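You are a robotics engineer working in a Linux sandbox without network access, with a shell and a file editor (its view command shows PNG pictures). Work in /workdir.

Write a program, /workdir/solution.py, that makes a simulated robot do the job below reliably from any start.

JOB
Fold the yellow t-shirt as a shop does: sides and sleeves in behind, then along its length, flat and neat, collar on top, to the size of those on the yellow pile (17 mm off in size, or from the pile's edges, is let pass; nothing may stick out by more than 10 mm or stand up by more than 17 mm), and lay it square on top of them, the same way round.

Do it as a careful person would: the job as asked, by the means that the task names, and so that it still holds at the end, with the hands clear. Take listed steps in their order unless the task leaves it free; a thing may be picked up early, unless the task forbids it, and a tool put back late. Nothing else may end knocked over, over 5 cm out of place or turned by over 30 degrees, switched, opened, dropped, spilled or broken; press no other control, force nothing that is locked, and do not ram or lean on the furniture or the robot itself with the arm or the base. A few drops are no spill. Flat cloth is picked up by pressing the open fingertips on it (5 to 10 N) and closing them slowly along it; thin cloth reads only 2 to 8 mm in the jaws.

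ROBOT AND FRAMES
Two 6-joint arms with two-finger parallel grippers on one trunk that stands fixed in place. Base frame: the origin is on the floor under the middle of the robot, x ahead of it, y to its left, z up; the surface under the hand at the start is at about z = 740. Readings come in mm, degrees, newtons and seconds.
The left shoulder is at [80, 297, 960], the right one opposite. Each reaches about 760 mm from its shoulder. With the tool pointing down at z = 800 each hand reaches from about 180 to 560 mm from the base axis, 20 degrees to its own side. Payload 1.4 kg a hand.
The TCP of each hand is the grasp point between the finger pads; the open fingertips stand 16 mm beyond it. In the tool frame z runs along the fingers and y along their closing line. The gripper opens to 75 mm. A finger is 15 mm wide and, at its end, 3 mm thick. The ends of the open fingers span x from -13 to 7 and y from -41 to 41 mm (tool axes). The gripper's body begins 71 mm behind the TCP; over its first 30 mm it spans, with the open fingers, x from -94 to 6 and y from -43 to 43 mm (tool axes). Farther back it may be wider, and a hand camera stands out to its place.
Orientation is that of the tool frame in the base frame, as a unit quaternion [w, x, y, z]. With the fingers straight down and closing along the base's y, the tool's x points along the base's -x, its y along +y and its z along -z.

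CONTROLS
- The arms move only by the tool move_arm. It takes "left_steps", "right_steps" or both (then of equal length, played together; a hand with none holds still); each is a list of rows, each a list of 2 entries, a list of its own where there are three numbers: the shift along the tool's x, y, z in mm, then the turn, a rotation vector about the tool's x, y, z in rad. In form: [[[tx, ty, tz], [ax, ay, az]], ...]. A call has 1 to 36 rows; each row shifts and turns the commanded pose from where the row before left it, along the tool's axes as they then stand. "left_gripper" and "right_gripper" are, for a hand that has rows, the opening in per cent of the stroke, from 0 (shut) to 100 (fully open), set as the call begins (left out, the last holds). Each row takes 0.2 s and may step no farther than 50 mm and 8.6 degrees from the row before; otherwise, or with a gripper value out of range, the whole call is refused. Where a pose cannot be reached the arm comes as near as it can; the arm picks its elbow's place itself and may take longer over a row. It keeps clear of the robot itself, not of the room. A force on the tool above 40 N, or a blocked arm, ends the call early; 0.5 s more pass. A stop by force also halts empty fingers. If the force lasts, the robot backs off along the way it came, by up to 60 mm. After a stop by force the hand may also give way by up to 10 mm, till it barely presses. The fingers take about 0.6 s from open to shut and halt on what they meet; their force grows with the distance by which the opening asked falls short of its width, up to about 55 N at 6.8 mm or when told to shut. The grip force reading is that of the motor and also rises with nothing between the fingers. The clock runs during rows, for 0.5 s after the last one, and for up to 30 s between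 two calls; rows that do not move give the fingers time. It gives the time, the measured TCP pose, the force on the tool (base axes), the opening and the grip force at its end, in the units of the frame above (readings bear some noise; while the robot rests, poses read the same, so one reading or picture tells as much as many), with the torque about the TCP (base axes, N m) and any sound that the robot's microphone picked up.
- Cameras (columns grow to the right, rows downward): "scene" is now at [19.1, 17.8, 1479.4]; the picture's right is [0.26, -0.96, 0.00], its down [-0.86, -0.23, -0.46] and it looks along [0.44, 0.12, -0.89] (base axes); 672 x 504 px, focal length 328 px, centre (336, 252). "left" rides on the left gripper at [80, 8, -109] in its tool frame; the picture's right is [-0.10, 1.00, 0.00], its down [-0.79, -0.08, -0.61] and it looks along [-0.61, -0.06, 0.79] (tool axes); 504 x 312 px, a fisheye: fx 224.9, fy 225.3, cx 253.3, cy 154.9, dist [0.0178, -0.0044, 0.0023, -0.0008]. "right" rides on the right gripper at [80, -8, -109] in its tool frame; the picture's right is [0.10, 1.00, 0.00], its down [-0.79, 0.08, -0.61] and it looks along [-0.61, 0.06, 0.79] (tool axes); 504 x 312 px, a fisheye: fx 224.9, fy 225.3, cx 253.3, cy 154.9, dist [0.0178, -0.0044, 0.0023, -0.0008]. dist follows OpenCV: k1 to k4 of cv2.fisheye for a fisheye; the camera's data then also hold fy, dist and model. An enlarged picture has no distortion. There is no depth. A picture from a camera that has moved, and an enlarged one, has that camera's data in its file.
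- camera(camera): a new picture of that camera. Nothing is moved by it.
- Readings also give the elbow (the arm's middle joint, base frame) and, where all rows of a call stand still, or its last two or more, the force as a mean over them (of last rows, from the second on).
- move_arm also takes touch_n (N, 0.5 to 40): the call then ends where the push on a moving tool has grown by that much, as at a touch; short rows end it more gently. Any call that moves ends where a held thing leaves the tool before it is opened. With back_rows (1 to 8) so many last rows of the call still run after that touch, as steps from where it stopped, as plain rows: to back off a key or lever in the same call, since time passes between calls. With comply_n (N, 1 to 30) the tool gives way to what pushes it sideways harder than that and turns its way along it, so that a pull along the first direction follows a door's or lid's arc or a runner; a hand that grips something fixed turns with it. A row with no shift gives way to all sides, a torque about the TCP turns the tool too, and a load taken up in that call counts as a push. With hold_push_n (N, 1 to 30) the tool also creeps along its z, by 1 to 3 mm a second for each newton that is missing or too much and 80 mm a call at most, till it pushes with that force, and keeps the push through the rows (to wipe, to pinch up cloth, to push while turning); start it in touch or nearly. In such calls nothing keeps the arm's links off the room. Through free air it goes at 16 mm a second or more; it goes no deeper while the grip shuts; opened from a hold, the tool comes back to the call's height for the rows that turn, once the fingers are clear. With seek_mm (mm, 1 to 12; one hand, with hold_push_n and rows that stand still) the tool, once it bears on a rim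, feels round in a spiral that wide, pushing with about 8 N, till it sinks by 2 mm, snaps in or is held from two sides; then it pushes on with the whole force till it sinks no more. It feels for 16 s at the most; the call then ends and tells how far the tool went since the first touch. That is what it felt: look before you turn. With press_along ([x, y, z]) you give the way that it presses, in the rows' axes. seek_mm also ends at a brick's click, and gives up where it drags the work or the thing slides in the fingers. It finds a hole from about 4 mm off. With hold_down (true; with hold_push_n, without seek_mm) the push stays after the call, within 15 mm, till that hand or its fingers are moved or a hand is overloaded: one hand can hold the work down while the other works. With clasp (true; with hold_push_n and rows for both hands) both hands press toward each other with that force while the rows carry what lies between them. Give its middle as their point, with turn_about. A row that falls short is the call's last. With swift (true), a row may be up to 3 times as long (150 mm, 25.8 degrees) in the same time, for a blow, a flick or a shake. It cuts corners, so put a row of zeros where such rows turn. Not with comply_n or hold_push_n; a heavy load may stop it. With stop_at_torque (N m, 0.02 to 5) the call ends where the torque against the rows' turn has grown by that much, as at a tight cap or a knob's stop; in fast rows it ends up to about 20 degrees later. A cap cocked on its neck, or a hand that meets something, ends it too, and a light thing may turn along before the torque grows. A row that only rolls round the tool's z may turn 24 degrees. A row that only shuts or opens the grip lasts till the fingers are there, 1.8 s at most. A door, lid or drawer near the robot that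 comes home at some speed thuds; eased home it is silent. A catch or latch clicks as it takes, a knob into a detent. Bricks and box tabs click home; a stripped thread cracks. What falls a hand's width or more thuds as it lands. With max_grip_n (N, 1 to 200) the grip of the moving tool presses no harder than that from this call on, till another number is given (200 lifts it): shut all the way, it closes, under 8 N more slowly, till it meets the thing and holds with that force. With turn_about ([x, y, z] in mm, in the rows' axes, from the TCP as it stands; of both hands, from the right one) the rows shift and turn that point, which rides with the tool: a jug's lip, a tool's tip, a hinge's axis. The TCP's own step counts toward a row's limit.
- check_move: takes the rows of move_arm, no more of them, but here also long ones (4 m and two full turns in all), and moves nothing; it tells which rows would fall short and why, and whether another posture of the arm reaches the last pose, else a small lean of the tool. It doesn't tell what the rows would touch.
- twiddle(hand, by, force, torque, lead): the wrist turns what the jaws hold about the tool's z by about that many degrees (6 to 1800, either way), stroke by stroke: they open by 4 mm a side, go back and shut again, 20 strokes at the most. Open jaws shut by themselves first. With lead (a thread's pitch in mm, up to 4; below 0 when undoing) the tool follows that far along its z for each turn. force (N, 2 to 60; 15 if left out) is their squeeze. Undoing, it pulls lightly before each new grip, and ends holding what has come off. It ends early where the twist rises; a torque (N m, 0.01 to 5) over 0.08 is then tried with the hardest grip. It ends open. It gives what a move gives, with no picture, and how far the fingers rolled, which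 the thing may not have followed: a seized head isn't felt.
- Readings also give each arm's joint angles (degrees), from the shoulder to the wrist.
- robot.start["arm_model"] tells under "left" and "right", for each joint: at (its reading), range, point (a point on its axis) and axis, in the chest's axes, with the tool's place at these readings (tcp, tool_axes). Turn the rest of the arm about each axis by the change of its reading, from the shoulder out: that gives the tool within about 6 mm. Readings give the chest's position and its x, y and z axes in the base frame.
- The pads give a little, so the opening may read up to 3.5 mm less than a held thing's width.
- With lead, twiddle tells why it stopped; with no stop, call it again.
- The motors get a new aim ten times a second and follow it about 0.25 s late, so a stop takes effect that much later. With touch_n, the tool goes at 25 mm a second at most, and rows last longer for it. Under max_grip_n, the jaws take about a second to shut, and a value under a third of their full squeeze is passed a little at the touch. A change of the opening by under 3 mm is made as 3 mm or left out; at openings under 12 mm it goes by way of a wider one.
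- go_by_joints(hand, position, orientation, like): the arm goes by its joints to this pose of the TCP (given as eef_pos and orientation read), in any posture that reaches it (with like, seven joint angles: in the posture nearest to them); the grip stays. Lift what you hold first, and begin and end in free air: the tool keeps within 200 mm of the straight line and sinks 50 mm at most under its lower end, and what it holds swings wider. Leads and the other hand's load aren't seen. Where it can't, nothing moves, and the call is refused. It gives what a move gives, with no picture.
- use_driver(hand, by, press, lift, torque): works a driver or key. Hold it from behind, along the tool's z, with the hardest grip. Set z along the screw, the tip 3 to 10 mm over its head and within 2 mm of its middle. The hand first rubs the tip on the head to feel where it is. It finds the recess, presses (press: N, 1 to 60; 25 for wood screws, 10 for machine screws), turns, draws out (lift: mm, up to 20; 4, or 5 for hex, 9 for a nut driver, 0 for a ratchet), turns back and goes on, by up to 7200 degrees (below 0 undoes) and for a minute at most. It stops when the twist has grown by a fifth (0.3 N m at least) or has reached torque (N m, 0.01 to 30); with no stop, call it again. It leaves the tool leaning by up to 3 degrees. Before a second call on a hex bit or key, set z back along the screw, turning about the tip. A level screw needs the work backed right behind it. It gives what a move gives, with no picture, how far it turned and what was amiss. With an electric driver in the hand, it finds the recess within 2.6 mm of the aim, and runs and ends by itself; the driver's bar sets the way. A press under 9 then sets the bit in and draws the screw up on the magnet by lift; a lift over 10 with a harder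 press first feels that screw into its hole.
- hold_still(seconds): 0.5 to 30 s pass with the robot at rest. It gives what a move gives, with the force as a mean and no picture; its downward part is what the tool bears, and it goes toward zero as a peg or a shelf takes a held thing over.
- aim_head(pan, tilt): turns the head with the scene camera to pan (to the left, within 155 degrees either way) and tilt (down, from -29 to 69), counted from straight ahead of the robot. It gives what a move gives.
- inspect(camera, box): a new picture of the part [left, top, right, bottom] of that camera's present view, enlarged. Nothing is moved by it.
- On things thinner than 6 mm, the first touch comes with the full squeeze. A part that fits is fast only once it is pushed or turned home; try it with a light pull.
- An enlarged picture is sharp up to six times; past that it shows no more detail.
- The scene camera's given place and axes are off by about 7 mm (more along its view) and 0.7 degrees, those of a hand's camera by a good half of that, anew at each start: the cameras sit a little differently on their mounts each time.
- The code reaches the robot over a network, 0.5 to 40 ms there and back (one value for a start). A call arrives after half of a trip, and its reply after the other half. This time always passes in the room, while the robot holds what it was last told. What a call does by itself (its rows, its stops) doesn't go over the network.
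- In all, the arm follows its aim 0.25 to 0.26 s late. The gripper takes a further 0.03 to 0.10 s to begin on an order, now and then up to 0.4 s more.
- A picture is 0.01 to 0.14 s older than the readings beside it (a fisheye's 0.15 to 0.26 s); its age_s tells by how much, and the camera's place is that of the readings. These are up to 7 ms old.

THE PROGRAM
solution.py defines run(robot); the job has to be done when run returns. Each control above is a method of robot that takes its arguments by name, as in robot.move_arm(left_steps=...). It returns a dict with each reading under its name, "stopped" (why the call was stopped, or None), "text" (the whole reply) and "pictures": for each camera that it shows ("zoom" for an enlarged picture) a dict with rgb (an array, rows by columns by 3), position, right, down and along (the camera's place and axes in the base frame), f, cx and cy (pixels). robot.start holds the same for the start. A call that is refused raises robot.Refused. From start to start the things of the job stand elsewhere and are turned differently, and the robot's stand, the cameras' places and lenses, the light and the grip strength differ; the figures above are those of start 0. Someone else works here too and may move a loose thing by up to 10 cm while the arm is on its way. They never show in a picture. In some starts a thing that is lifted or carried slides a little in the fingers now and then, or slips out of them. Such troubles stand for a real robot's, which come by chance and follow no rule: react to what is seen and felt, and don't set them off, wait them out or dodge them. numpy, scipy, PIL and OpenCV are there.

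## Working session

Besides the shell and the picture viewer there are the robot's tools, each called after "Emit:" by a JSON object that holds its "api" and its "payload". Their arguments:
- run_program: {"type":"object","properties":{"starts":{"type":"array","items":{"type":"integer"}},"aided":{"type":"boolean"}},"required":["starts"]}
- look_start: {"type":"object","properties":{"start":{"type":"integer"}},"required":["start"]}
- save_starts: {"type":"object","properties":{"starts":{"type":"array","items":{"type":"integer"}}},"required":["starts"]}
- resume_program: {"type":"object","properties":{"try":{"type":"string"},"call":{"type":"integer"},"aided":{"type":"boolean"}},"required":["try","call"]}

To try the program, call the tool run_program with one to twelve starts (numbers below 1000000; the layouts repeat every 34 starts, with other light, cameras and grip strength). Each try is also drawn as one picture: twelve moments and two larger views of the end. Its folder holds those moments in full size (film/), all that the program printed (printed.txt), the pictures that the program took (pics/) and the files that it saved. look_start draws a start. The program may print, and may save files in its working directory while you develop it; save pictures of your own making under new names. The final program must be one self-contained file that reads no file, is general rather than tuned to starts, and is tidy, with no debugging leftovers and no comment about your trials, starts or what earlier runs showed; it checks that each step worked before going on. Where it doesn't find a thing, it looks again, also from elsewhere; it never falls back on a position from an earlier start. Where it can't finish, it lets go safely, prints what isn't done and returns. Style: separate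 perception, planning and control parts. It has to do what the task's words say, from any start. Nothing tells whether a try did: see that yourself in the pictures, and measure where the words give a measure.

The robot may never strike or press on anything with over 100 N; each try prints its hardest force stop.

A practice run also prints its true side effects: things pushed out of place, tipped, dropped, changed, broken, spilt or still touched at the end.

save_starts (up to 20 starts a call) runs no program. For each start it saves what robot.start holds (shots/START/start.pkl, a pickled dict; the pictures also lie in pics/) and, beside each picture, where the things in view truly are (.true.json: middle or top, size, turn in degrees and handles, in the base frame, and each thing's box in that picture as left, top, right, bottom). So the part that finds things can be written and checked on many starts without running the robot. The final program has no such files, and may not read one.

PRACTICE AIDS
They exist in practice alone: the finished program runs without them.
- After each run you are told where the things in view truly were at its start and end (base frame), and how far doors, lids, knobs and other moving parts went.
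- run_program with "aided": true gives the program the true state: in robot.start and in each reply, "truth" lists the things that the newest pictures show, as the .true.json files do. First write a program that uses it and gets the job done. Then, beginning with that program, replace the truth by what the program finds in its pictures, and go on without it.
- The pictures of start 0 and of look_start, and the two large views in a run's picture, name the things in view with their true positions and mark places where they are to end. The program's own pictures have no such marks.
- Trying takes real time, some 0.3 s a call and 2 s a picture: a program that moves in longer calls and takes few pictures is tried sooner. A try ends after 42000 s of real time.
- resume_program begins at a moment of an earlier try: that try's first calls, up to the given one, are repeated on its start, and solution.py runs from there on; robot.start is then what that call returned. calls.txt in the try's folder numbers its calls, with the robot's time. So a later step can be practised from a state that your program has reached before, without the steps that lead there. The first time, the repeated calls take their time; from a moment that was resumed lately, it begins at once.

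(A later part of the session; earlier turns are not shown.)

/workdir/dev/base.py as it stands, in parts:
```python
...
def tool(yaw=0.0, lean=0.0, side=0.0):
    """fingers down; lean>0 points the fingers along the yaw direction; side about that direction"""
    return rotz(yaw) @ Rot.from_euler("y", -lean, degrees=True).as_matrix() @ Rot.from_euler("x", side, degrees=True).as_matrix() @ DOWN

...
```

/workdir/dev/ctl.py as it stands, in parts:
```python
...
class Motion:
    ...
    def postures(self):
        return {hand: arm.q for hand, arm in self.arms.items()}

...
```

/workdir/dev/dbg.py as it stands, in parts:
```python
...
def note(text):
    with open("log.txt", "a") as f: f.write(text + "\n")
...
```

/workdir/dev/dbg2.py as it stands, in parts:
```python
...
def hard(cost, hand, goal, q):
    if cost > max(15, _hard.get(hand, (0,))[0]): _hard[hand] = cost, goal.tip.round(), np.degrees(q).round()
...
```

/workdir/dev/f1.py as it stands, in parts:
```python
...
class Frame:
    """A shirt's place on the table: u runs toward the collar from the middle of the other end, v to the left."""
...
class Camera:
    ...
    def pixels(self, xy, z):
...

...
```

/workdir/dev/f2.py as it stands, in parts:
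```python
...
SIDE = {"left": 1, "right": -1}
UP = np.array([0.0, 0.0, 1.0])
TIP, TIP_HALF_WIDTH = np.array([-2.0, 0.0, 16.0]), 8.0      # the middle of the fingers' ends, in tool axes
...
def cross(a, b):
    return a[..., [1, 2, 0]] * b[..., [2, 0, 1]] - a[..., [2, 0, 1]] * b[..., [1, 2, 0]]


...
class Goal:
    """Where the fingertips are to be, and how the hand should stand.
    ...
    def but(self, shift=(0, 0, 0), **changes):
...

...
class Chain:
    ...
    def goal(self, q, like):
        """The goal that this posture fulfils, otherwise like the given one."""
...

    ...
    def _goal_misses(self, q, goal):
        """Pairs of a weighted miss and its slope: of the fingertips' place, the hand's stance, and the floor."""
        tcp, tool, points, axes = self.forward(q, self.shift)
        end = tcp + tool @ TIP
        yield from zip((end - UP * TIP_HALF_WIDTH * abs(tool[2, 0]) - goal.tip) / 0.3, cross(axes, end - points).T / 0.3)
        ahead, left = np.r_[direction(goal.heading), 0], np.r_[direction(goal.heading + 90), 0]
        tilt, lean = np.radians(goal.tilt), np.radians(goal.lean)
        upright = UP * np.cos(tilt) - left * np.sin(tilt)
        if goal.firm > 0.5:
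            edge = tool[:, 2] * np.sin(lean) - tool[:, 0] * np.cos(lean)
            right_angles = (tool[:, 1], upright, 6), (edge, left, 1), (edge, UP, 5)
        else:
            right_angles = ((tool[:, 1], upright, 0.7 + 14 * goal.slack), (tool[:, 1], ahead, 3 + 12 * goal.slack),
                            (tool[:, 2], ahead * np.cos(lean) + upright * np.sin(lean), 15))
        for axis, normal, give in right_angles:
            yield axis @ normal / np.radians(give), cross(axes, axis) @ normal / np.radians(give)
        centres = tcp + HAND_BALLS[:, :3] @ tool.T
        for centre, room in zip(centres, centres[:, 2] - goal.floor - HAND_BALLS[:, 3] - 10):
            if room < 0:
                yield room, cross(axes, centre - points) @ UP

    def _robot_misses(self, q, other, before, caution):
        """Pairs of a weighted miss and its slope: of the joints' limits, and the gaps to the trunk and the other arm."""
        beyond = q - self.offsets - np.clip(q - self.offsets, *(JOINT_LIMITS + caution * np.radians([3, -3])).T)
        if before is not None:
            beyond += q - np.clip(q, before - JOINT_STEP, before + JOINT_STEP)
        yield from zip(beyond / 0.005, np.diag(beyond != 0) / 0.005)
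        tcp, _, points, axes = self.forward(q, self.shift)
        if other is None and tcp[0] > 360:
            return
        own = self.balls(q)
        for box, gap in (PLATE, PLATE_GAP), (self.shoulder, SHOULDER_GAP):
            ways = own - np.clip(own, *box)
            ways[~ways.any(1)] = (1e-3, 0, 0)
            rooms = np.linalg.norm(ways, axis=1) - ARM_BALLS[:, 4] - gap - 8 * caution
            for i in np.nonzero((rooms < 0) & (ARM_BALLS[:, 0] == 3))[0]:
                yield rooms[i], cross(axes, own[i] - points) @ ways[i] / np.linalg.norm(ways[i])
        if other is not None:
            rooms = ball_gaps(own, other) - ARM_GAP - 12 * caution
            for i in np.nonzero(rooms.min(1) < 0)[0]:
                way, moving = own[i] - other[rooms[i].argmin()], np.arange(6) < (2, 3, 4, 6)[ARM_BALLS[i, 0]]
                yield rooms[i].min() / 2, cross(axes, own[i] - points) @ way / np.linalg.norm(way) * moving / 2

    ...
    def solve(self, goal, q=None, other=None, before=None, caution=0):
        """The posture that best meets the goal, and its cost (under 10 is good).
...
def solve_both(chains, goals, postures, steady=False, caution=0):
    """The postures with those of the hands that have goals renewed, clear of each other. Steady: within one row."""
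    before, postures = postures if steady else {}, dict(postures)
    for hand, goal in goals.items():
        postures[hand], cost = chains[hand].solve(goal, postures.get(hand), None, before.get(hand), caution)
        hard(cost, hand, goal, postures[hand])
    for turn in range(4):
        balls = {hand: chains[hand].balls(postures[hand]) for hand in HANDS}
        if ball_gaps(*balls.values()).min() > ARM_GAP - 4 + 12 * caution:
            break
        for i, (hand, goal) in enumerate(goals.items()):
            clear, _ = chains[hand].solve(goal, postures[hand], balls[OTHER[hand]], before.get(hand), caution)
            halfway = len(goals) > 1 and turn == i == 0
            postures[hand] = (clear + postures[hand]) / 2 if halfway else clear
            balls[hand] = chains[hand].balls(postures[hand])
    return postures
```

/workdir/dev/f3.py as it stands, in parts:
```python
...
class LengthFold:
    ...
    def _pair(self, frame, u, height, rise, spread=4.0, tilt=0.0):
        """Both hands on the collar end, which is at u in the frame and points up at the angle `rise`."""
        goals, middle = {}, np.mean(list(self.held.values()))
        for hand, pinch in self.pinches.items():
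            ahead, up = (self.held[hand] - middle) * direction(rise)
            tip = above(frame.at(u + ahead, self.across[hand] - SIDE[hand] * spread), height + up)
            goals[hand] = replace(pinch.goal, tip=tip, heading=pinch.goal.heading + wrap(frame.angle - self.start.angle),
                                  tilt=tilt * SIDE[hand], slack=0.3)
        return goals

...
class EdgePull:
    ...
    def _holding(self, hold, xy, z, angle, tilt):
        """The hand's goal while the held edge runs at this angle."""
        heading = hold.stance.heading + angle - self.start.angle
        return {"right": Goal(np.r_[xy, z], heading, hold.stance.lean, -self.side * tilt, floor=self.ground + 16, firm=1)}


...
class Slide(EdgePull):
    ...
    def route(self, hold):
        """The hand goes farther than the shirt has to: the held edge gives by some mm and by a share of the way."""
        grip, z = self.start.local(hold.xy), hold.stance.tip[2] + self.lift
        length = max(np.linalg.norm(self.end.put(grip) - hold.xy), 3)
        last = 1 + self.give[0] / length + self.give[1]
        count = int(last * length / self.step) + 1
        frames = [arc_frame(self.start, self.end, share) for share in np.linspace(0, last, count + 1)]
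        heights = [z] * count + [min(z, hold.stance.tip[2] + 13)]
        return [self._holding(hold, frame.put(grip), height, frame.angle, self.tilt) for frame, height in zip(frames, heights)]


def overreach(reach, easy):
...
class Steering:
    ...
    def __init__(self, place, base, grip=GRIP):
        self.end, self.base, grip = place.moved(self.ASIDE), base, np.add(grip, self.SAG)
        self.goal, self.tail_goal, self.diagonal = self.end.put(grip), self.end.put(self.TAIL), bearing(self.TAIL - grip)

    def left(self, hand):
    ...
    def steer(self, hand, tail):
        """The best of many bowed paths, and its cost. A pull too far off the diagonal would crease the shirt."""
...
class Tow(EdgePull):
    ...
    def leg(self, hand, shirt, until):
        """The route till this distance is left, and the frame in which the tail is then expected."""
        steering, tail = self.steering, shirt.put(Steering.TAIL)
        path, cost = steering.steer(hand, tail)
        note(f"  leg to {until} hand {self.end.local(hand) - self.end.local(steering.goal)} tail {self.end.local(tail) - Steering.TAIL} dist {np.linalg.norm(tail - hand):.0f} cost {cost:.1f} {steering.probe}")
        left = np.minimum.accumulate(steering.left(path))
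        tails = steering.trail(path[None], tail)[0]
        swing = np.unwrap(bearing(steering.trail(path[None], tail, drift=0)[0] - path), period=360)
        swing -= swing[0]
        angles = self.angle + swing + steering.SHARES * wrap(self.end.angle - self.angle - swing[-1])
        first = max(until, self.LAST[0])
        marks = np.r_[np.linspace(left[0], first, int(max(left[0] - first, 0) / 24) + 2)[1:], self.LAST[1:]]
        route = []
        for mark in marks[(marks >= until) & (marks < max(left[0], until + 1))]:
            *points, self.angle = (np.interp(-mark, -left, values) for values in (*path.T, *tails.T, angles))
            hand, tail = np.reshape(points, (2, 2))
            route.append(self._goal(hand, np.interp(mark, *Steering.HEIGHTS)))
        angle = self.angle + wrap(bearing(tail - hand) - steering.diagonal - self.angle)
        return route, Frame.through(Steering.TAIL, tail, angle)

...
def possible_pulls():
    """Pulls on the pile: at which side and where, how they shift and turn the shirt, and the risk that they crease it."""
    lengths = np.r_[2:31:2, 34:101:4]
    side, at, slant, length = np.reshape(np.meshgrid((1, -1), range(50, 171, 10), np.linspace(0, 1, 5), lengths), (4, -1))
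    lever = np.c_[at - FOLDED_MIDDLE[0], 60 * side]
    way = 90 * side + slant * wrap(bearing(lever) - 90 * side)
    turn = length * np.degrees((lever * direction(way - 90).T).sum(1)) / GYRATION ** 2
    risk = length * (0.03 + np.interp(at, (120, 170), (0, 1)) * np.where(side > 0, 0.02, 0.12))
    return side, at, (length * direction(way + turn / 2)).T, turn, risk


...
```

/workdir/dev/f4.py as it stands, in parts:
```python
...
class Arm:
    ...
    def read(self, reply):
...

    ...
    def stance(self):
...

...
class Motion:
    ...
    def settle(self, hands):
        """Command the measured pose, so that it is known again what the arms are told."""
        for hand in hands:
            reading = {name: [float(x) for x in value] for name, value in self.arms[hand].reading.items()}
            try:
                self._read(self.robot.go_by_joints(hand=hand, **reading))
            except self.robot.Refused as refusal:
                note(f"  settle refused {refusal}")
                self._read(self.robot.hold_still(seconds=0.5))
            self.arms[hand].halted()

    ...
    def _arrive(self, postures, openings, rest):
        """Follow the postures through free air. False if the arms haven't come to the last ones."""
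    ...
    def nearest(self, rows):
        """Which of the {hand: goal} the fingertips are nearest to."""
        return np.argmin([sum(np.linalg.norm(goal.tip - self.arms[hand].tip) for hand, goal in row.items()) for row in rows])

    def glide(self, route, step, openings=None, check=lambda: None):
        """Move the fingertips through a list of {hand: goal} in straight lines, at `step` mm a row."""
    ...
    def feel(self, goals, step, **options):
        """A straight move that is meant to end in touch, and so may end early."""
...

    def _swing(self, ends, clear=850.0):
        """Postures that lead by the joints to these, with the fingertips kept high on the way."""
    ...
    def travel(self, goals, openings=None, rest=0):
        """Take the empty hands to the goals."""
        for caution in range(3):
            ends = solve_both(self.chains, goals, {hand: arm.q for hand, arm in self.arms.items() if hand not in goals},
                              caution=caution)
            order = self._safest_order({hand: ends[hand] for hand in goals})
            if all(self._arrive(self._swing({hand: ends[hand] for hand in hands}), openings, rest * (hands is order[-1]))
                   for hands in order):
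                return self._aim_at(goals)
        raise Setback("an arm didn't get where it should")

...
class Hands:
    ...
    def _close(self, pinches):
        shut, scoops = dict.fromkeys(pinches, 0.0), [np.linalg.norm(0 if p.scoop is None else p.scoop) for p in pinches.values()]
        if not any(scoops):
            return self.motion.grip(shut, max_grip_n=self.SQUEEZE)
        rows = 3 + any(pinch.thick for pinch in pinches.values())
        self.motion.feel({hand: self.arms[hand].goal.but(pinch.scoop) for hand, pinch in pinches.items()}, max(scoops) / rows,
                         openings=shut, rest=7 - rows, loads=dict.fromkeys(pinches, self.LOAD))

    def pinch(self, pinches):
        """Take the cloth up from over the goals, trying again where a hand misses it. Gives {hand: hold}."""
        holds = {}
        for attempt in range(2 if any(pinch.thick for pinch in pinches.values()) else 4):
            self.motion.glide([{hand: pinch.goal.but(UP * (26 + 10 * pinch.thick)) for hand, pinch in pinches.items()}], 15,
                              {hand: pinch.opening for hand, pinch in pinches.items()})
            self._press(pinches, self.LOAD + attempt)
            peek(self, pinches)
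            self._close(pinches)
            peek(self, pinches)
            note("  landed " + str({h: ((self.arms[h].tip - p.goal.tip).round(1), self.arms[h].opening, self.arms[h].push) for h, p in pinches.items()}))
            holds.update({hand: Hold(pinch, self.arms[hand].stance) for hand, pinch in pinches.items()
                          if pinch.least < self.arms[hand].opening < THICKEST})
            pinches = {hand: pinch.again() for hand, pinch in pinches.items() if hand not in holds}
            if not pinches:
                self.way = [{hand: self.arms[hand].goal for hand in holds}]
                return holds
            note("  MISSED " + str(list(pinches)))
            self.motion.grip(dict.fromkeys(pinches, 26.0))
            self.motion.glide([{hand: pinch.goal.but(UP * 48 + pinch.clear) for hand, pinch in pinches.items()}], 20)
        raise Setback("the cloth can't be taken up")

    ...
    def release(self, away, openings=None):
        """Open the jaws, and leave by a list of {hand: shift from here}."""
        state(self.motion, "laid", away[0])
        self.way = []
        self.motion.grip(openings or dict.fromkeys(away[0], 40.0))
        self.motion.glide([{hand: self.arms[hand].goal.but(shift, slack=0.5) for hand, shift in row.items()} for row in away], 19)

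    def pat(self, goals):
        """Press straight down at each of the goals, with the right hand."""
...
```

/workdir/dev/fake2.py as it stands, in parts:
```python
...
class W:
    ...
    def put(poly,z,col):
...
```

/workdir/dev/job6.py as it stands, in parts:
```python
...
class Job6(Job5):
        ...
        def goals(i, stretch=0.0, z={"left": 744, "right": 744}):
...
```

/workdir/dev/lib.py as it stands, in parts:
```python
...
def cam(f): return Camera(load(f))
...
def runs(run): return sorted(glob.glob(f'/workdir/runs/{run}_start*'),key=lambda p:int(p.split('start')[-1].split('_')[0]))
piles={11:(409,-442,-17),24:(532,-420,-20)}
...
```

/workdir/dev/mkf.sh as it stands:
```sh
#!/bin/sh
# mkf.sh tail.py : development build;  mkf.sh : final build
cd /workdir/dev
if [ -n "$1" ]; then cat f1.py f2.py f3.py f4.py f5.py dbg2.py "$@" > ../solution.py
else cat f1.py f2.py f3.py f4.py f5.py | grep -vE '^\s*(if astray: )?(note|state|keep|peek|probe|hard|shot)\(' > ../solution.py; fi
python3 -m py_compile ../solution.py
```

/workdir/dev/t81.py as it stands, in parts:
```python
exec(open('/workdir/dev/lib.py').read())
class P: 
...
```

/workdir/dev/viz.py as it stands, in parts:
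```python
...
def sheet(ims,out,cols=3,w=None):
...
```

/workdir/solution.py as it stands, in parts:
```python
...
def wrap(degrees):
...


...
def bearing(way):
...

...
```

```bash
cd /workdir/dev; python3 - <<'E'
def sub(f,a,b):
    s=open(f).read(); assert s.count(a)==1,(f,a,s.count(a)); open(f,'w').write(s.replace(a,b))
sub('f2.py','''        yield from zip((end - UP * TIP_HALF_WIDTH * abs(tool[2, 0]) - goal.tip) / 0.3, cross(axes, end - points).T / 0.3)
''','''        tip = end - UP * TIP_HALF_WIDTH * abs(tool[2, 0])
        yield from zip((tip - goal.tip) / 0.3, cross(axes, end - points).T / 0.3)
''')
sub('f2.py',"of the joints' limits, and the gaps to the trunk and the other arm.","of the joints' limits, and the gaps to trunk and other arm.")
sub('f3.py','''            goals[hand] = replace(pinch.goal, tip=tip, heading=pinch.goal.heading + wrap(frame.angle - self.start.angle),
                                  tilt=tilt * SIDE[hand], slack=0.3)
''','''            heading = pinch.goal.heading + wrap(frame.angle - self.start.angle)
            goals[hand] = replace(pinch.goal, tip=tip, heading=heading, tilt=tilt * SIDE[hand], slack=0.3)
''')
sub('f3.py','''        return {"right": Goal(np.r_[xy, z], heading, hold.stance.lean, -self.side * tilt, floor=self.ground + 16, firm=1)}
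''','''        goal = Goal(np.r_[xy, z], heading, hold.stance.lean, -self.side * tilt, floor=self.ground + 16, firm=1)
        return {"right": goal}
''')
sub('f3.py','''        return [self._holding(hold, frame.put(grip), height, frame.angle, self.tilt) for frame, height in zip(frames, heights)]
''','''        return [self._holding(hold, frame.put(grip), height, frame.angle, self.tilt)
                for frame, height in zip(frames, heights)]
''')
sub('f3.py','''        self.goal, self.tail_goal, self.diagonal = self.end.put(grip), self.end.put(self.TAIL), bearing(self.TAIL - grip)
''','''        self.goal, self.tail_goal = self.end.put(grip), self.end.put(self.TAIL)
        self.diagonal = bearing(self.TAIL - grip)
''')
sub('f3.py',"how they shift and turn the shirt, and the risk that they crease it.","how they shift and turn the shirt, and the risk of a crease.")
sub('f3.py','''    lengths = np.r_[2:31:2, 34:101:4]
    side, at, slant, length = np.reshape(np.meshgrid((1, -1), range(50, 171, 10), np.linspace(0, 1, 5), lengths), (4, -1))
''','''    choices = (1, -1), range(50, 171, 10), np.linspace(0, 1, 5), np.r_[2:31:2, 34:101:4]
    side, at, slant, length = np.reshape(np.meshgrid(*choices), (4, -1))
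''')
sub('f4.py','''        return np.argmin([sum(np.linalg.norm(goal.tip - self.arms[hand].tip) for hand, goal in row.items()) for row in rows])
''','''        return np.argmin([sum(np.linalg.norm(goal.tip - self.arms[hand].tip) for hand, goal in row.items())
                          for row in rows])
''')
sub('f4.py','''            if all(self._arrive(self._swing({hand: ends[hand] for hand in hands}), openings, rest * (hands is order[-1]))
                   for hands in order):
''','''            swings = ((self._swing({hand: ends[hand] for hand in hands}), hands is order[-1]) for hands in order)
            if all(self._arrive(postures, openings, rest * last) for postures, last in swings):
''')
sub('f4.py','''        shut, scoops = dict.fromkeys(pinches, 0.0), [np.linalg.norm(0 if p.scoop is None else p.scoop) for p in pinches.values()]
''','''        shut = dict.fromkeys(pinches, 0.0)
        scoops = [np.linalg.norm(0 if pinch.scoop is None else pinch.scoop) for pinch in pinches.values()]
''')
sub('f4.py','''        self.motion.feel({hand: self.arms[hand].goal.but(pinch.scoop) for hand, pinch in pinches.items()}, max(scoops) / rows,
                         openings=shut, rest=7 - rows, loads=dict.fromkeys(pinches, self.LOAD))
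''','''        self.motion.feel({hand: self.arms[hand].goal.but(pinch.scoop) for hand, pinch in pinches.items()},
                         max(scoops) / rows, openings=shut, rest=7 - rows, loads=dict.fromkeys(pinches, self.LOAD))
''')
sub('f4.py','''            self.motion.glide([{hand: pinch.goal.but(UP * (26 + 10 * pinch.thick)) for hand, pinch in pinches.items()}], 15,
                              {hand: pinch.opening for hand, pinch in pinches.items()})
''','''            over = {hand: pinch.goal.but(UP * (26 + 10 * pinch.thick)) for hand, pinch in pinches.items()}
            self.motion.glide([over], 15, {hand: pinch.opening for hand, pinch in pinches.items()})
''')
sub('f4.py','''        self.motion.glide([{hand: self.arms[hand].goal.but(shift, slack=0.5) for hand, shift in row.items()} for row in away], 19)
''','''        self.motion.glide([{hand: self.arms[hand].goal.but(shift, slack=0.5) for hand, shift in row.items()}
                           for row in away], 19)
''')
E
sh mkf.sh; cd ..; awk 'length>120{print FNR": "length}' solution.py
cat > dev/unused.py <<'E'
import ast,collections
src=open('/workdir/solution.py').read(); t=ast.parse(src)
loads=collections.Counter()
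for n in ast.walk(t):
    if isinstance(n,ast.Name) and isinstance(n.ctx,ast.Load): loads[n.id]+=1
    if isinstance(n,ast.Attribute) and isinstance(n.ctx,ast.Load): loads[n.attr]+=1
for n in ast.walk(t):
    if isinstance(n,(ast.FunctionDef,ast.ClassDef)) and not loads[n.name] and not n.name.startswith('__'): print('def',n.name)
    if isinstance(n,ast.Attribute) and isinstance(n.ctx,ast.Store) and not loads[n.attr]: print('attr',n.attr,n.lineno)
    if isinstance(n,ast.Name) and isinstance(n.ctx,ast.Store) and not loads[n.id] and n.id!='_': print('name',n.id,n.lineno)
    if isinstance(n,(ast.Import,ast.ImportFrom)):
        for a in n.names:
            if not loads[a.asname or a.name]: print('import',a.name)
    if isinstance(n,ast.ExceptHandler) and n.name and not any(isinstance(m,ast.Name) and m.id==n.name for m in ast.walk(n)): print('except',n.name,n.lineno)
    if isinstance(n,ast.FunctionDef):
        L={m.id for m in ast.walk(n) if isinstance(m,ast.Name) and isinstance(m.ctx,ast.Load)}
        for m in ast.walk(n):
            if isinstance(m,ast.Name) and isinstance(m.ctx,ast.Store) and m.id not in L and m.id!='_': print('local',n.name,m.id,m.lineno)
        for a in n.args.args:
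            if a.arg not in L and a.arg not in('self','_','cls'): print('arg',n.name,a.arg,n.lineno)
E
python3 dev/unused.py; cat dev/fake2.py | head -30
```

```text
local solve_both cost 859
def run
local leg cost 1269
except refusal 1567
"""dry run: perfect arms, drawn pictures, cloth that does what the plan expects"""
import sys,os,pickle,json,numpy as np
os.environ["FAKE"]="1"
os.makedirs('/tmp/fake_start'+sys.argv[1],exist_ok=True); os.chdir('/tmp/fake_start'+sys.argv[1]); open('log.txt','w')
exec(compile(open('/workdir/solution.py').read(),'/workdir/solution.py','exec'))
sys.path.insert(0,'/workdir/dev')
from viz import load
s=int(sys.argv[1])%34
T=json.load(open(f'/workdir/shots/{s}/pics/000_scene.true.json'))['things']
P={11:(409,-442,-17),24:(532,-420,-20)}.get(s)
if P is None:
    t=max([x for x in T if 'folded' in x['name']],key=lambda x:x['centre'][2]); P=(*t['centre'][:2],t['yaw']+90)
class W:
    pile=Frame.through((114.5,0),np.array(P[:2]),P[2])
    c=np.array(T[0]['own_corners'])[:,:2]; hem=(c[0]+c[1])/2
    frame=Frame(hem,bearing(np.array(T[0]['neck'][:2])-hem)); stage=OPEN; up=False
_al=np.r_[direction(-10)*np.cos(np.radians(60)),-np.sin(np.radians(60))]; _ri=np.r_[direction(-100),0]
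HEAD=dict(rgb=np.zeros((504,672,3),np.uint8),position=np.array([22.,5,1480]),right=_ri,down=np.cross(_al,_ri),along=_al,f=328.,cx=336.,cy=252.)
def draw(p):
    c=Camera(p); h,w=p['rgb'].shape[:2]; px=np.stack(np.meshgrid(np.arange(w),np.arange(h)),-1).reshape(-1,2); rays=c.local_rays(px)
    im=np.full((h*w,3),(150,140,130),np.uint8); Y=(225,190,50)
    def put(poly,z,col):
        m=cv2.GaussianBlur(GRID.fill(poly).astype(np.float32),(0,0),1); im[GRID.sample(m,c.hit(rays,z))>.5]=col
    for z in (745,758,768): put(W.pile.put(PILE_OUTLINE),z,Y)
    z=W.stage.z+(42 if W.up else 0); put(W.frame.put(W.stage.outline),z,Y)
    if W.stage is PACKET:
        for a in ((40,60,40),(80,90,30),(110,140,15)): put(W.frame.put(rectangle(*a)),z+8,(120,130,60))
    return dict(p,rgb=im.reshape(h,w,3))
class R:
    class Refused(Exception): pass
```

```bash
cd /workdir/dev; python3 - <<'E'
def sub(f,a,b):
    s=open(f).read(); assert s.count(a)==1,(f,a,s.count(a)); open(f,'w').write(s.replace(a,b))
sub('f2.py','''        postures[hand], cost = chains[hand].solve(goal, postures.get(hand), None, before.get(hand), caution)
        hard(cost, hand, goal, postures[hand])
''','''        postures[hand], _ = chains[hand].solve(goal, postures.get(hand), None, before.get(hand), caution)
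''')
sub('f3.py',"        path, cost = steering.steer(hand, tail)\n","        path, _ = steering.steer(hand, tail)\n")
sub('f3.py'," cost {cost:.1f} {steering.probe}"," {steering.probe}")
sub('f4.py','''            except self.robot.Refused as refusal:
                note(f"  settle refused {refusal}")
''','''            except self.robot.Refused:
                note("  settle refused")
''')
E
sh mkf.sh; python3 unused.py; sed -n 30,200p fake2.py
```

```text
def run
    class Refused(Exception): pass
    def __init__(self):
        self.start=pickle.load(open(f'/workdir/shots/{s}/start.pkl','rb')); self.r=dict(self.start); self.r['stopped']=None; self.r.pop('truth',None); self.n=0
        self.C={h:Chain(self.start,h) for h in HANDS}; self.q={h:self.C[h].zero.copy() for h in HANDS}; self.cmd={h:(self.C[h].tcp,self.C[h].tool) for h in HANDS}
    def aim_head(self,**k): return self.r
    def hold_still(self,**k): return self.r
    def go_by_joints(self,hand,position,orientation,like): json.dumps([position,orientation,like]); self.cmd[hand]=self.C[hand].forward(self.q[hand])[:2]; return self.r
    def camera(self,camera):
        if camera=='scene': return dict(self.r,pictures={'scene':draw(HEAD)})
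        p=dict(self.start['pictures'][camera]); c=self.C[camera]; a,A=c.forward(self.q[camera])[:2]; M=A@c.tool.T
        p['position']=a+M@(np.array(p['position'])-c.tcp)
        for k in ('right','down','along'): p[k]=M@np.array(p[k])
        return dict(self.r,pictures={camera:draw(p)})
    def inspect(self,camera,box):
        assert 0<=box[0]<box[2]<=672 and 0<=box[1]<box[3]<=504,box
        k=672/(box[2]-box[0]); p=dict(HEAD,f=HEAD['f']*k,cx=(HEAD['cx']-box[0])*k,cy=(HEAD['cy']-box[1])*k)
        return dict(self.r,pictures={'zoom':draw(p)})
    def move_arm(self,**k):
        self.n+=1; json.dumps(k)
        for h in HANDS:
            if h+'_steps' not in k: continue
            assert 1<=len(k[h+'_steps'])<=36
            for sh,tu in k[h+'_steps']:
                assert np.linalg.norm(sh)<=50 and np.linalg.norm(tu)<=.15
                p,T=self.cmd[h]; self.cmd[h]=p,T=p+T@sh,T@Rot.from_rotvec(tu).as_matrix()
                for _ in range(4):
                    a,A,pts,ax=self.C[h].forward(self.q[h]); Jm=np.vstack([cross(ax,a-pts).T,ax.T*100])
                    self.q[h]=self.q[h]+np.linalg.solve(Jm.T@Jm+np.eye(6),Jm.T@np.r_[p-a,100*Rot.from_matrix(T@A.T).as_rotvec()])
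            a,A,_,_=self.C[h].forward(self.q[h]); d=np.degrees(self.q[h])
            self.r[h+'_joint angles']=[d[0],d[1],0,*d[2:]]; self.r[h+'_eef_pos']=a; x=Rot.from_matrix(A).as_quat(); self.r[h+'_orientation']=[x[3],*x[:3]]
            self.r[h+'_contact_force']=[0,0,7]
            if h+'_gripper' in k: assert 0<=k[h+'_gripper']<=100; self.r[h+'_opening']=max(k[h+'_gripper']*.75,5.5)
            n=len(k[h+'_steps'])
        self.r['t']+=n*.2+.5
        return dict(self.r)
FRICTION=FRICTION*0; STIFFNESS=STIFFNESS*1e6
rng=np.random.default_rng(s)
def hook(name):
    old=getattr(Job,name)
    def step(self,shirt,plan,holds):
        W.plan=plan; old(self,shirt,plan,holds); W.stage=plan.stage; W.frame=plan.end.moved(rng.normal(0,4,2),rng.normal(0,1.5),FOLDED_MIDDLE)
        if name=='tow': W.up=True; W.frame=W.frame.moved(rng.normal(0,12,2),rng.normal(0,4),FOLDED_MIDDLE)
        if W.up: note(f'  WORLD {offset(W.frame,W.pile)}')
    setattr(Job,name,step)
for n in ('turn','flip','fold_side','fold_length','slide','tow'): hook(n)
_r=R(); _t=time.process_time(); run(_r); print('start',s,'t',round(_r.r['t'],1),'calls',_r.n,'cpu',round(time.process_time()-_t))
```

```bash
cd /workdir/dev; sed -i '0,/^sys.path.insert/s//import time\nif "note" not in globals(): note=print\nsys.path.insert/' fake2.py; (timeout 280 python3 fake2.py 3 2>&1 | tail -8) & (timeout 280 python3 fake2.py 24 2>&1 | tail -8); wait; cp ../solution.py final_038.py
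```

```text
/workdir/solution.py:1471: RuntimeWarning: invalid value encountered in divide
  keeps = (lead * way > 0) & (np.abs(np.abs(lead) / band - 1.1) < 0.5) & (len(postures) <= 4)
  WORLD (array([ 2.4750572 , -8.98659076]), -0.35564027914892904)
start 3 t 191.3 calls 115 cpu 43
/workdir/solution.py:1471: RuntimeWarning: invalid value encountered in divide
  keeps = (lead * way > 0) & (np.abs(np.abs(lead) / band - 1.1) < 0.5) & (len(postures) <= 4)
  WORLD (array([ -7.02278737, -51.3155508 ]), 12.543381002730541)
  WORLD (array([-1.6947456 , -8.42656824]), 0.7874131220261802)
start 24 t 206.5 calls 125 cpu 51
```

Emit:
{"api": "run_program", "payload": {"starts": [2618,2621,2624,2627,2630,2633,2636,2639,2642,2645,2648,2651], "aided": false}}

```text
start 2618: the program ran to its end; ended at 259 s after 179 calls; force stops 0; side effects: none; picture: runs/038_start2618/film.png
truly, at the start (base frame, mm): yellow t-shirt middle [487.0, 160.0, 742.0], its own corners (two of the hem, then the upper outer ends) [[270.0, 345.0, 742.0], [243.0, 13.0, 742.0], [581.0, -100.0, 743.0], [622.0, 403.0, 743.0]], the middle of its top edge [689.0, 144.0, 742.0], 100% lying open; folded yellow t-shirt middle [367.0, -370.0, 771.0], turned -70.0 degrees; folded yellow t-shirt middle [375.0, -361.0, 750.0], turned -72.0 degrees
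truly, at the end (base frame, mm): yellow t-shirt middle [357.0, -363.0, 792.0], its own corners (two of the hem, then the upper outer ends) [[428.0, -291.0, 791.0], [458.0, -366.0, 791.0], [376.0, -310.0, 795.0], [383.0, -352.0, 786.0]], the middle of its top edge [464.0, -337.0, 785.0], 29% lying open; folded yellow t-shirt middle [367.0, -370.0, 771.0], turned -70.0 degrees; folded yellow t-shirt middle [375.0, -361.0, 750.0], turned -72.0 degrees

start 2621: the program ran to its end; ended at 277 s after 201 calls; force stops 0; side effects: none; picture: runs/038_start2621/film.png
truly, at the start (base frame, mm): yellow t-shirt middle [474.0, -21.0, 742.0], its own corners (two of the hem, then the upper outer ends) [[215.0, 98.0, 742.0], [279.0, -229.0, 742.0], [635.0, -246.0, 743.0], [538.0, 249.0, 743.0]], the middle of its top edge [673.0, 18.0, 742.0], 100% lying open; folded yellow t-shirt middle [370.0, -378.0, 771.0], turned -84.0 degrees; folded yellow t-shirt middle [382.0, -369.0, 750.0], turned -86.0 degrees
truly, at the end (base frame, mm): yellow t-shirt middle [354.0, -385.0, 792.0], its own corners (two of the hem, then the upper outer ends) [[428.0, -331.0, 795.0], [434.0, -409.0, 791.0], [379.0, -320.0, 800.0], [376.0, -402.0, 787.0]], the middle of its top edge [470.0, -360.0, 783.0], 29% lying open; folded yellow t-shirt middle [370.0, -378.0, 771.0], turned -84.0 degrees; folded yellow t-shirt middle [382.0, -369.0, 750.0], turned -86.0 degrees

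start 2624: the program ran to its end; ended at 260 s after 189 calls; force stops 0; side effects: none; picture: runs/038_start2624/film.png
truly, at the start (base frame, mm): yellow t-shirt middle [464.0, 15.0, 742.0], its own corners (two of the hem, then the upper outer ends) [[212.0, 148.0, 742.0], [258.0, -182.0, 742.0], [613.0, -219.0, 743.0], [542.0, 281.0, 743.0]], the middle of its top edge [665.0, 43.0, 742.0], 100% lying open; folded yellow t-shirt middle [324.0, -461.0, 771.0], turned -62.0 degrees; folded yellow t-shirt middle [330.0, -457.0, 750.0], turned -65.0 degrees
truly, at the end (base frame, mm): yellow t-shirt middle [320.0, -471.0, 792.0], its own corners (two of the hem, then the upper outer ends) [[378.0, -384.0, 792.0], [409.0, -456.0, 789.0], [333.0, -406.0, 798.0], [357.0, -469.0, 787.0]], the middle of its top edge [420.0, -428.0, 783.0], 29% lying open; folded yellow t-shirt middle [324.0, -461.0, 771.0], turned -62.0 degrees; folded yellow t-shirt middle [330.0, -457.0, 750.0], turned -65.0 degrees

start 2627: the program ran to its end; ended at 271 s after 193 calls; force stops 0; side effects: none; picture: runs/038_start2627/film.png
truly, at the start (base frame, mm): yellow t-shirt middle [481.0, 67.0, 742.0], its own corners (two of the hem, then the upper outer ends) [[208.0, 150.0, 742.0], [315.0, -165.0, 742.0], [671.0, -135.0, 743.0], [508.0, 343.0, 743.0]], the middle of its top edge [673.0, 133.0, 742.0], 100% lying open; folded yellow t-shirt middle [368.0, -305.0, 771.0], turned -78.0 degrees; folded yellow t-shirt middle [379.0, -293.0, 750.0], turned -81.0 degrees
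truly, at the end (base frame, mm): yellow t-shirt middle [359.0, -299.0, 793.0], its own corners (two of the hem, then the upper outer ends) [[441.0, -227.0, 792.0], [440.0, -320.0, 790.0], [393.0, -241.0, 802.0], [348.0, -268.0, 787.0]], the middle of its top edge [467.0, -266.0, 783.0], 29% lying open; folded yellow t-shirt middle [368.0, -305.0, 771.0], turned -78.0 degrees; folded yellow t-shirt middle [379.0, -293.0, 750.0], turned -81.0 degrees

start 2630: the program ran to its end; ended at 283 s after 201 calls; force stops 0; side effects: none; picture: runs/038_start2630/film.png
truly, at the start (base frame, mm): yellow t-shirt middle [458.0, 92.0, 742.0], its own corners (two of the hem, then the upper outer ends) [[180.0, 159.0, 742.0], [306.0, -150.0, 742.0], [659.0, -99.0, 743.0], [469.0, 368.0, 743.0]], the middle of its top edge [646.0, 168.0, 742.0], 100% lying open; folded yellow t-shirt middle [366.0, -348.0, 771.0], turned -110.0 degrees; folded yellow t-shirt middle [375.0, -345.0, 750.0], turned -113.0 degrees
truly, at the end (base frame, mm): yellow t-shirt middle [358.0, -344.0, 793.0], its own corners (two of the hem, then the upper outer ends) [[455.0, -330.0, 791.0], [420.0, -398.0, 788.0], [415.0, -326.0, 802.0], [372.0, -300.0, 793.0]], the middle of its top edge [463.0, -378.0, 783.0], 29% lying open; folded yellow t-shirt middle [366.0, -348.0, 771.0], turned -110.0 degrees; folded yellow t-shirt middle [375.0, -345.0, 750.0], turned -113.0 degrees

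start 2633: the program ran to its end; ended at 269 s after 200 calls; force stops 0; side effects: none; picture: runs/038_start2633/film.png
truly, at the start (base frame, mm): yellow t-shirt middle [451.0, 64.0, 742.0], its own corners (two of the hem, then the upper outer ends) [[234.0, 249.0, 742.0], [207.0, -83.0, 742.0], [545.0, -196.0, 742.0], [586.0, 307.0, 743.0]], the middle of its top edge [653.0, 48.0, 742.0], 100% lying open; folded yellow t-shirt middle [363.0, -464.0, 771.0], turned -72.0 degrees; folded yellow t-shirt middle [372.0, -454.0, 750.0], turned -74.0 degrees
truly, at the end (base frame, mm): yellow t-shirt middle [340.0, -467.0, 792.0], its own corners (two of the hem, then the upper outer ends) [[387.0, -400.0, 790.0], [391.0, -489.0, 788.0], [397.0, -418.0, 797.0], [344.0, -453.0, 786.0]], the middle of its top edge [469.0, -433.0, 783.0], 32% lying open; folded yellow t-shirt middle [363.0, -465.0, 771.0], turned -72.0 degrees; folded yellow t-shirt middle [372.0, -454.0, 750.0], turned -74.0 degrees

start 2636: the program ran to its end; ended at 305 s after 216 calls; force stops 0; side effects: none; picture: runs/038_start2636/film.png
truly, at the start (base frame, mm): yellow t-shirt middle [503.0, 82.0, 742.0], its own corners (two of the hem, then the upper outer ends) [[324.0, 305.0, 742.0], [235.0, -16.0, 742.0], [546.0, -191.0, 743.0], [681.0, 295.0, 743.0]], the middle of its top edge [698.0, 28.0, 742.0], 100% lying open; folded yellow t-shirt middle [396.0, -285.0, 771.0], turned -86.0 degrees; folded yellow t-shirt middle [408.0, -278.0, 750.0], turned -88.0 degrees
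truly, at the end (base frame, mm): yellow t-shirt middle [385.0, -281.0, 791.0], its own corners (two of the hem, then the upper outer ends) [[453.0, -214.0, 786.0], [452.0, -323.0, 789.0], [433.0, -222.0, 799.0], [414.0, -277.0, 786.0]], the middle of its top edge [512.0, -272.0, 781.0], 31% lying open

start 2639: the program ran to its end; ended at 252 s after 183 calls; force stops 0; side effects: none; picture: runs/038_start2639/film.png
truly, at the start (base frame, mm): yellow t-shirt middle [478.0, -16.0, 742.0], its own corners (two of the hem, then the upper outer ends) [[252.0, 158.0, 742.0], [241.0, -175.0, 742.0], [584.0, -272.0, 743.0], [601.0, 232.0, 743.0]], the middle of its top edge [681.0, -23.0, 742.0], 100% lying open; folded yellow t-shirt middle [310.0, -425.0, 771.0], turned -110.0 degrees; folded yellow t-shirt middle [319.0, -422.0, 750.0], turned -113.0 degrees
truly, at the end (base frame, mm): yellow t-shirt middle [306.0, -419.0, 792.0], its own corners (two of the hem, then the upper outer ends) [[398.0, -403.0, 791.0], [361.0, -468.0, 788.0], [372.0, -392.0, 795.0], [337.0, -428.0, 786.0]], the middle of its top edge [414.0, -465.0, 783.0], 30% lying open; folded yellow t-shirt middle [309.0, -425.0, 771.0], turned -110.0 degrees; folded yellow t-shirt middle [319.0, -422.0, 750.0], turned -113.0 degrees

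start 2642: the program ran to its end; ended at 282 s after 196 calls; force stops 0; side effects: none; picture: runs/038_start2642/film.png
truly, at the start (base frame, mm): yellow t-shirt middle [518.0, 116.0, 742.0], its own corners (two of the hem, then the upper outer ends) [[264.0, 246.0, 742.0], [314.0, -84.0, 742.0], [670.0, -116.0, 743.0], [593.0, 383.0, 743.0]], the middle of its top edge [719.0, 147.0, 742.0], 100% lying open; folded yellow t-shirt middle [535.0, -418.0, 771.0], turned -115.0 degrees
truly, at the end (base frame, mm): yellow t-shirt middle [520.0, -413.0, 792.0], its own corners (two of the hem, then the upper outer ends) [[600.0, -402.0, 790.0], [563.0, -476.0, 790.0], [572.0, -387.0, 805.0], [569.0, -369.0, 790.0]], the middle of its top edge [633.0, -459.0, 783.0], 31% lying open

start 2645: the program ran to its end; ended at 294 s after 218 calls; force stops 0; side effects: none; picture: runs/038_start2645/film.png
truly, at the start (base frame, mm): yellow t-shirt middle [541.0, -84.0, 742.0], its own corners (two of the hem, then the upper outer ends) [[292.0, 55.0, 742.0], [330.0, -276.0, 742.0], [683.0, -322.0, 743.0], [627.0, 179.0, 743.0]], the middle of its top edge [743.0, -62.0, 742.0], 100% lying open; folded yellow t-shirt middle [406.0, -446.0, 771.0], turned -90.0 degrees; folded yellow t-shirt middle [416.0, -443.0, 750.0], turned -92.0 degrees
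truly, at the end (base frame, mm): yellow t-shirt middle [396.0, -441.0, 793.0], its own corners (two of the hem, then the upper outer ends) [[472.0, -379.0, 788.0], [465.0, -458.0, 795.0], [438.0, -379.0, 805.0], [421.0, -434.0, 787.0]], the middle of its top edge [515.0, -448.0, 783.0], 29% lying open; folded yellow t-shirt middle [406.0, -446.0, 771.0], turned -90.0 degrees; folded yellow t-shirt middle [416.0, -443.0, 750.0], turned -92.0 degrees
Looking again: the cloth can't be taken up.

start 2648: the program ran to its end; ended at 278 s after 191 calls; force stops 0; side effects: none; picture: runs/038_start2648/film.png
truly, at the start (base frame, mm): yellow t-shirt middle [510.0, 132.0, 742.0], its own corners (two of the hem, then the upper outer ends) [[265.0, 277.0, 742.0], [294.0, -54.0, 742.0], [646.0, -110.0, 743.0], [602.0, 393.0, 743.0]], the middle of its top edge [712.0, 149.0, 742.0], 100% lying open; folded yellow t-shirt middle [484.0, -344.0, 771.0], turned -110.0 degrees; folded yellow t-shirt middle [493.0, -341.0, 750.0], turned -113.0 degrees
truly, at the end (base frame, mm): yellow t-shirt middle [477.0, -345.0, 792.0], its own corners (two of the hem, then the upper outer ends) [[546.0, -346.0, 791.0], [525.0, -409.0, 789.0], [539.0, -313.0, 801.0], [511.0, -293.0, 791.0]], the middle of its top edge [593.0, -395.0, 778.0], 31% lying open

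start 2651: the program ran to its end; ended at 246 s after 177 calls; force stops 0; side effects: none; picture: runs/038_start2651/film.png
truly, at the start (base frame, mm): yellow t-shirt middle [438.0, -26.0, 742.0], its own corners (two of the hem, then the upper outer ends) [[201.0, 133.0, 742.0], [213.0, -200.0, 742.0], [562.0, -274.0, 743.0], [544.0, 230.0, 743.0]], the middle of its top edge [641.0, -19.0, 742.0], 100% lying open; folded yellow t-shirt middle [321.0, -425.0, 771.0], turned -114.0 degrees; folded yellow t-shirt middle [330.0, -420.0, 750.0], turned -116.0 degrees
truly, at the end (base frame, mm): yellow t-shirt middle [313.0, -420.0, 793.0], its own corners (two of the hem, then the upper outer ends) [[403.0, -433.0, 792.0], [363.0, -482.0, 794.0], [377.0, -395.0, 803.0], [311.0, -435.0, 786.0]], the middle of its top edge [413.0, -463.0, 783.0], 28% lying open; folded yellow t-shirt middle [321.0, -425.0, 771.0], turned -114.0 degrees; folded yellow t-shirt middle [330.0, -420.0, 750.0], turned -116.0 degrees
```

```bash
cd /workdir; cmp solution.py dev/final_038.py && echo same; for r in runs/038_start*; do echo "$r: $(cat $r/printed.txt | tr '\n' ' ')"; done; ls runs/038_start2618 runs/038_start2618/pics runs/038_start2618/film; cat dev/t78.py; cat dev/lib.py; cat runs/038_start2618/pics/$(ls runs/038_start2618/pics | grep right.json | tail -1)
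```

```text
same
runs/038_start2618: 
runs/038_start2621: 
runs/038_start2624: 
runs/038_start2627: 
runs/038_start2630: 
runs/038_start2633: 
runs/038_start2636: 
runs/038_start2639: 
runs/038_start2642: 
runs/038_start2645: Looking again: the cloth can't be taken up. 
runs/038_start2648: 
runs/038_start2651: 
runs/038_start2618:
calls.txt
film
film.png
pics
printed.txt
solution.py

runs/038_start2618/film:
00_0s.png
01_13s.png
02_32s.png
03_52s.png
04_70s.png
05_88s.png
06_112s.png
07_131s.png
08_157s.png
09_189s.png
10_223s.png
11_259s.png

runs/038_start2618/pics:
000_left.json
000_left.png
000_right.json
000_right.png
000_scene.json
000_scene.png
007_scene.json
007_scene.png
008_zoom.json
008_zoom.png
014_zoom.json
014_zoom.png
015_left.json
015_left.png
016_right.json
016_right.png
034_zoom.json
034_zoom.png
039_zoom.json
039_zoom.png
040_left.json
040_left.png
041_right.json
041_right.png
062_zoom.json
062_zoom.png
068_zoom.json
068_zoom.png
069_left.json
069_left.png
070_right.json
070_right.png
078_zoom.json
078_zoom.png
091_zoom.json
091_zoom.png
096_zoom.json
096_zoom.png
097_left.json
097_left.png
098_right.json
098_right.png
109_zoom.json
109_zoom.png
121_zoom.json
121_zoom.png
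122_zoom.json
122_zoom.png
125_right.json
125_right.png
129_zoom.json
129_zoom.png
130_right.json
130_right.png
146_zoom.json
146_zoom.png
147_zoom.json
147_zoom.png
148_zoom.json
148_zoom.png
151_zoom.json
151_zoom.png
152_right.json
152_right.png
162_zoom.json
162_zoom.png
164_zoom.json
164_zoom.png
167_zoom.json
167_zoom.png
169_zoom.json
169_zoom.png
171_zoom.json
171_zoom.png
176_right.json
176_right.png
206_right.json
206_right.png
211_zoom.json
211_zoom.png
import sys,glob,numpy as np,cv2
from viz import sheet
from PIL import Image
ims=[]
for s in sys.argv[1].split(','):
    d=glob.glob(f'/workdir/runs/0??_start{s}')[0]
    f=sorted(glob.glob(f'{d}/pics/*_zoom.png'))[-1]
    im=np.array(Image.open(f).convert('RGB')); h0,w0=im.shape[:2]; im=im[:, (w0-h0)//2:(w0+h0)//2] if w0>h0 else im
    im=cv2.resize(im,(600,600),interpolation=cv2.INTER_CUBIC); im=np.clip(im*1.3,0,255).astype(np.uint8); cv2.putText(im,s,(5,16),0,.5,(255,255,255),2); ims.append(im)
sheet(ims,'/tmp/a.png',3)
import sys,os,glob,json,re,pickle
os.makedirs('/tmp/work',exist_ok=True); os.chdir('/tmp/work'); open('log.txt','w')
for _f in ('f1','f2','f3','f4','f5','dbg2'): exec(compile(open(f'/workdir/dev/{_f}.py').read(),_f+'.py','exec'))
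sys.path.insert(0,'/workdir/dev')
from viz import sheet, load
def cam(f): return Camera(load(f))
def camd(d):
    c=Camera.__new__(Camera); c.__dict__.update(d); return c
def runs(run): return sorted(glob.glob(f'/workdir/runs/{run}_start*'),key=lambda p:int(p.split('start')[-1].split('_')[0]))
piles={11:(409,-442,-17),24:(532,-420,-20)}
for _s in range(34):
    _t=[x for x in json.load(open(f'/workdir/shots/{_s}/pics/000_scene.true.json'))['things'] if 'folded' in x['name']]
    if _t: _t=max(_t,key=lambda x:x['centre'][2]); piles[_s]=(*_t['centre'][:2],_t['yaw']+90)
{"position": [241.3, -438.7, 1098.0], "right": [-0.3793, 0.9238, 0.0538], "down": [0.7919, 0.294, 0.5353], "along": [0.4787, 0.2456, -0.843], "f": 224.9, "cx": 253.3, "cy": 154.9, "fy": 225.3, "dist": [0.0178, -0.0044, 0.0023, -0.0008], "model": "fisheye", "age_s": 0.234}
```

```bash
cd /workdir/dev; cat > t84.py <<'E'
# last hand picture and last zoom of each try, redrawn from above
exec(open('/workdir/dev/lib.py').read())
ims=[]; R=runs(sys.argv[1])
if len(sys.argv)>2: R=[r for r in R if r.split('start')[-1] in sys.argv[2].split(',')]
k=float(sys.argv[3]) if len(sys.argv)>3 else 1.35
for d in R:
    s=int(d.split('start')[-1]); P=piles[s%34]; F=Frame(P[:2],P[2])
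    for kind in 'right','zoom':
        c=cam(sorted(glob.glob(d+f'/pics/*_{kind}.png'))[-1])
        U,V=np.meshgrid(np.arange(165,-165,-1/k),np.arange(155,-155,-1/k),indexing='ij')
        im=cv2.remap(c.rgb,c.pixels(F.at(U,V),800),None,cv2.INTER_CUBIC); im=np.clip(im*(200/np.percentile(im.max(2),97)),0,255).astype(np.uint8)
        cv2.putText(im,f'{s} {kind}',(3,14),0,.5,(255,255,255),2); ims.append(im)
sheet(ims,'/tmp/a.png',4)
E
python3 t84.py 038 2618,2621,2624,2627,2630,2633; cp /tmp/a.png /tmp/a1.png;  python3 t84.py 038 2636,2639,2642,2645,2648,2651; cp /tmp/a.png /tmp/a2.png
```

```text
(no output)
```

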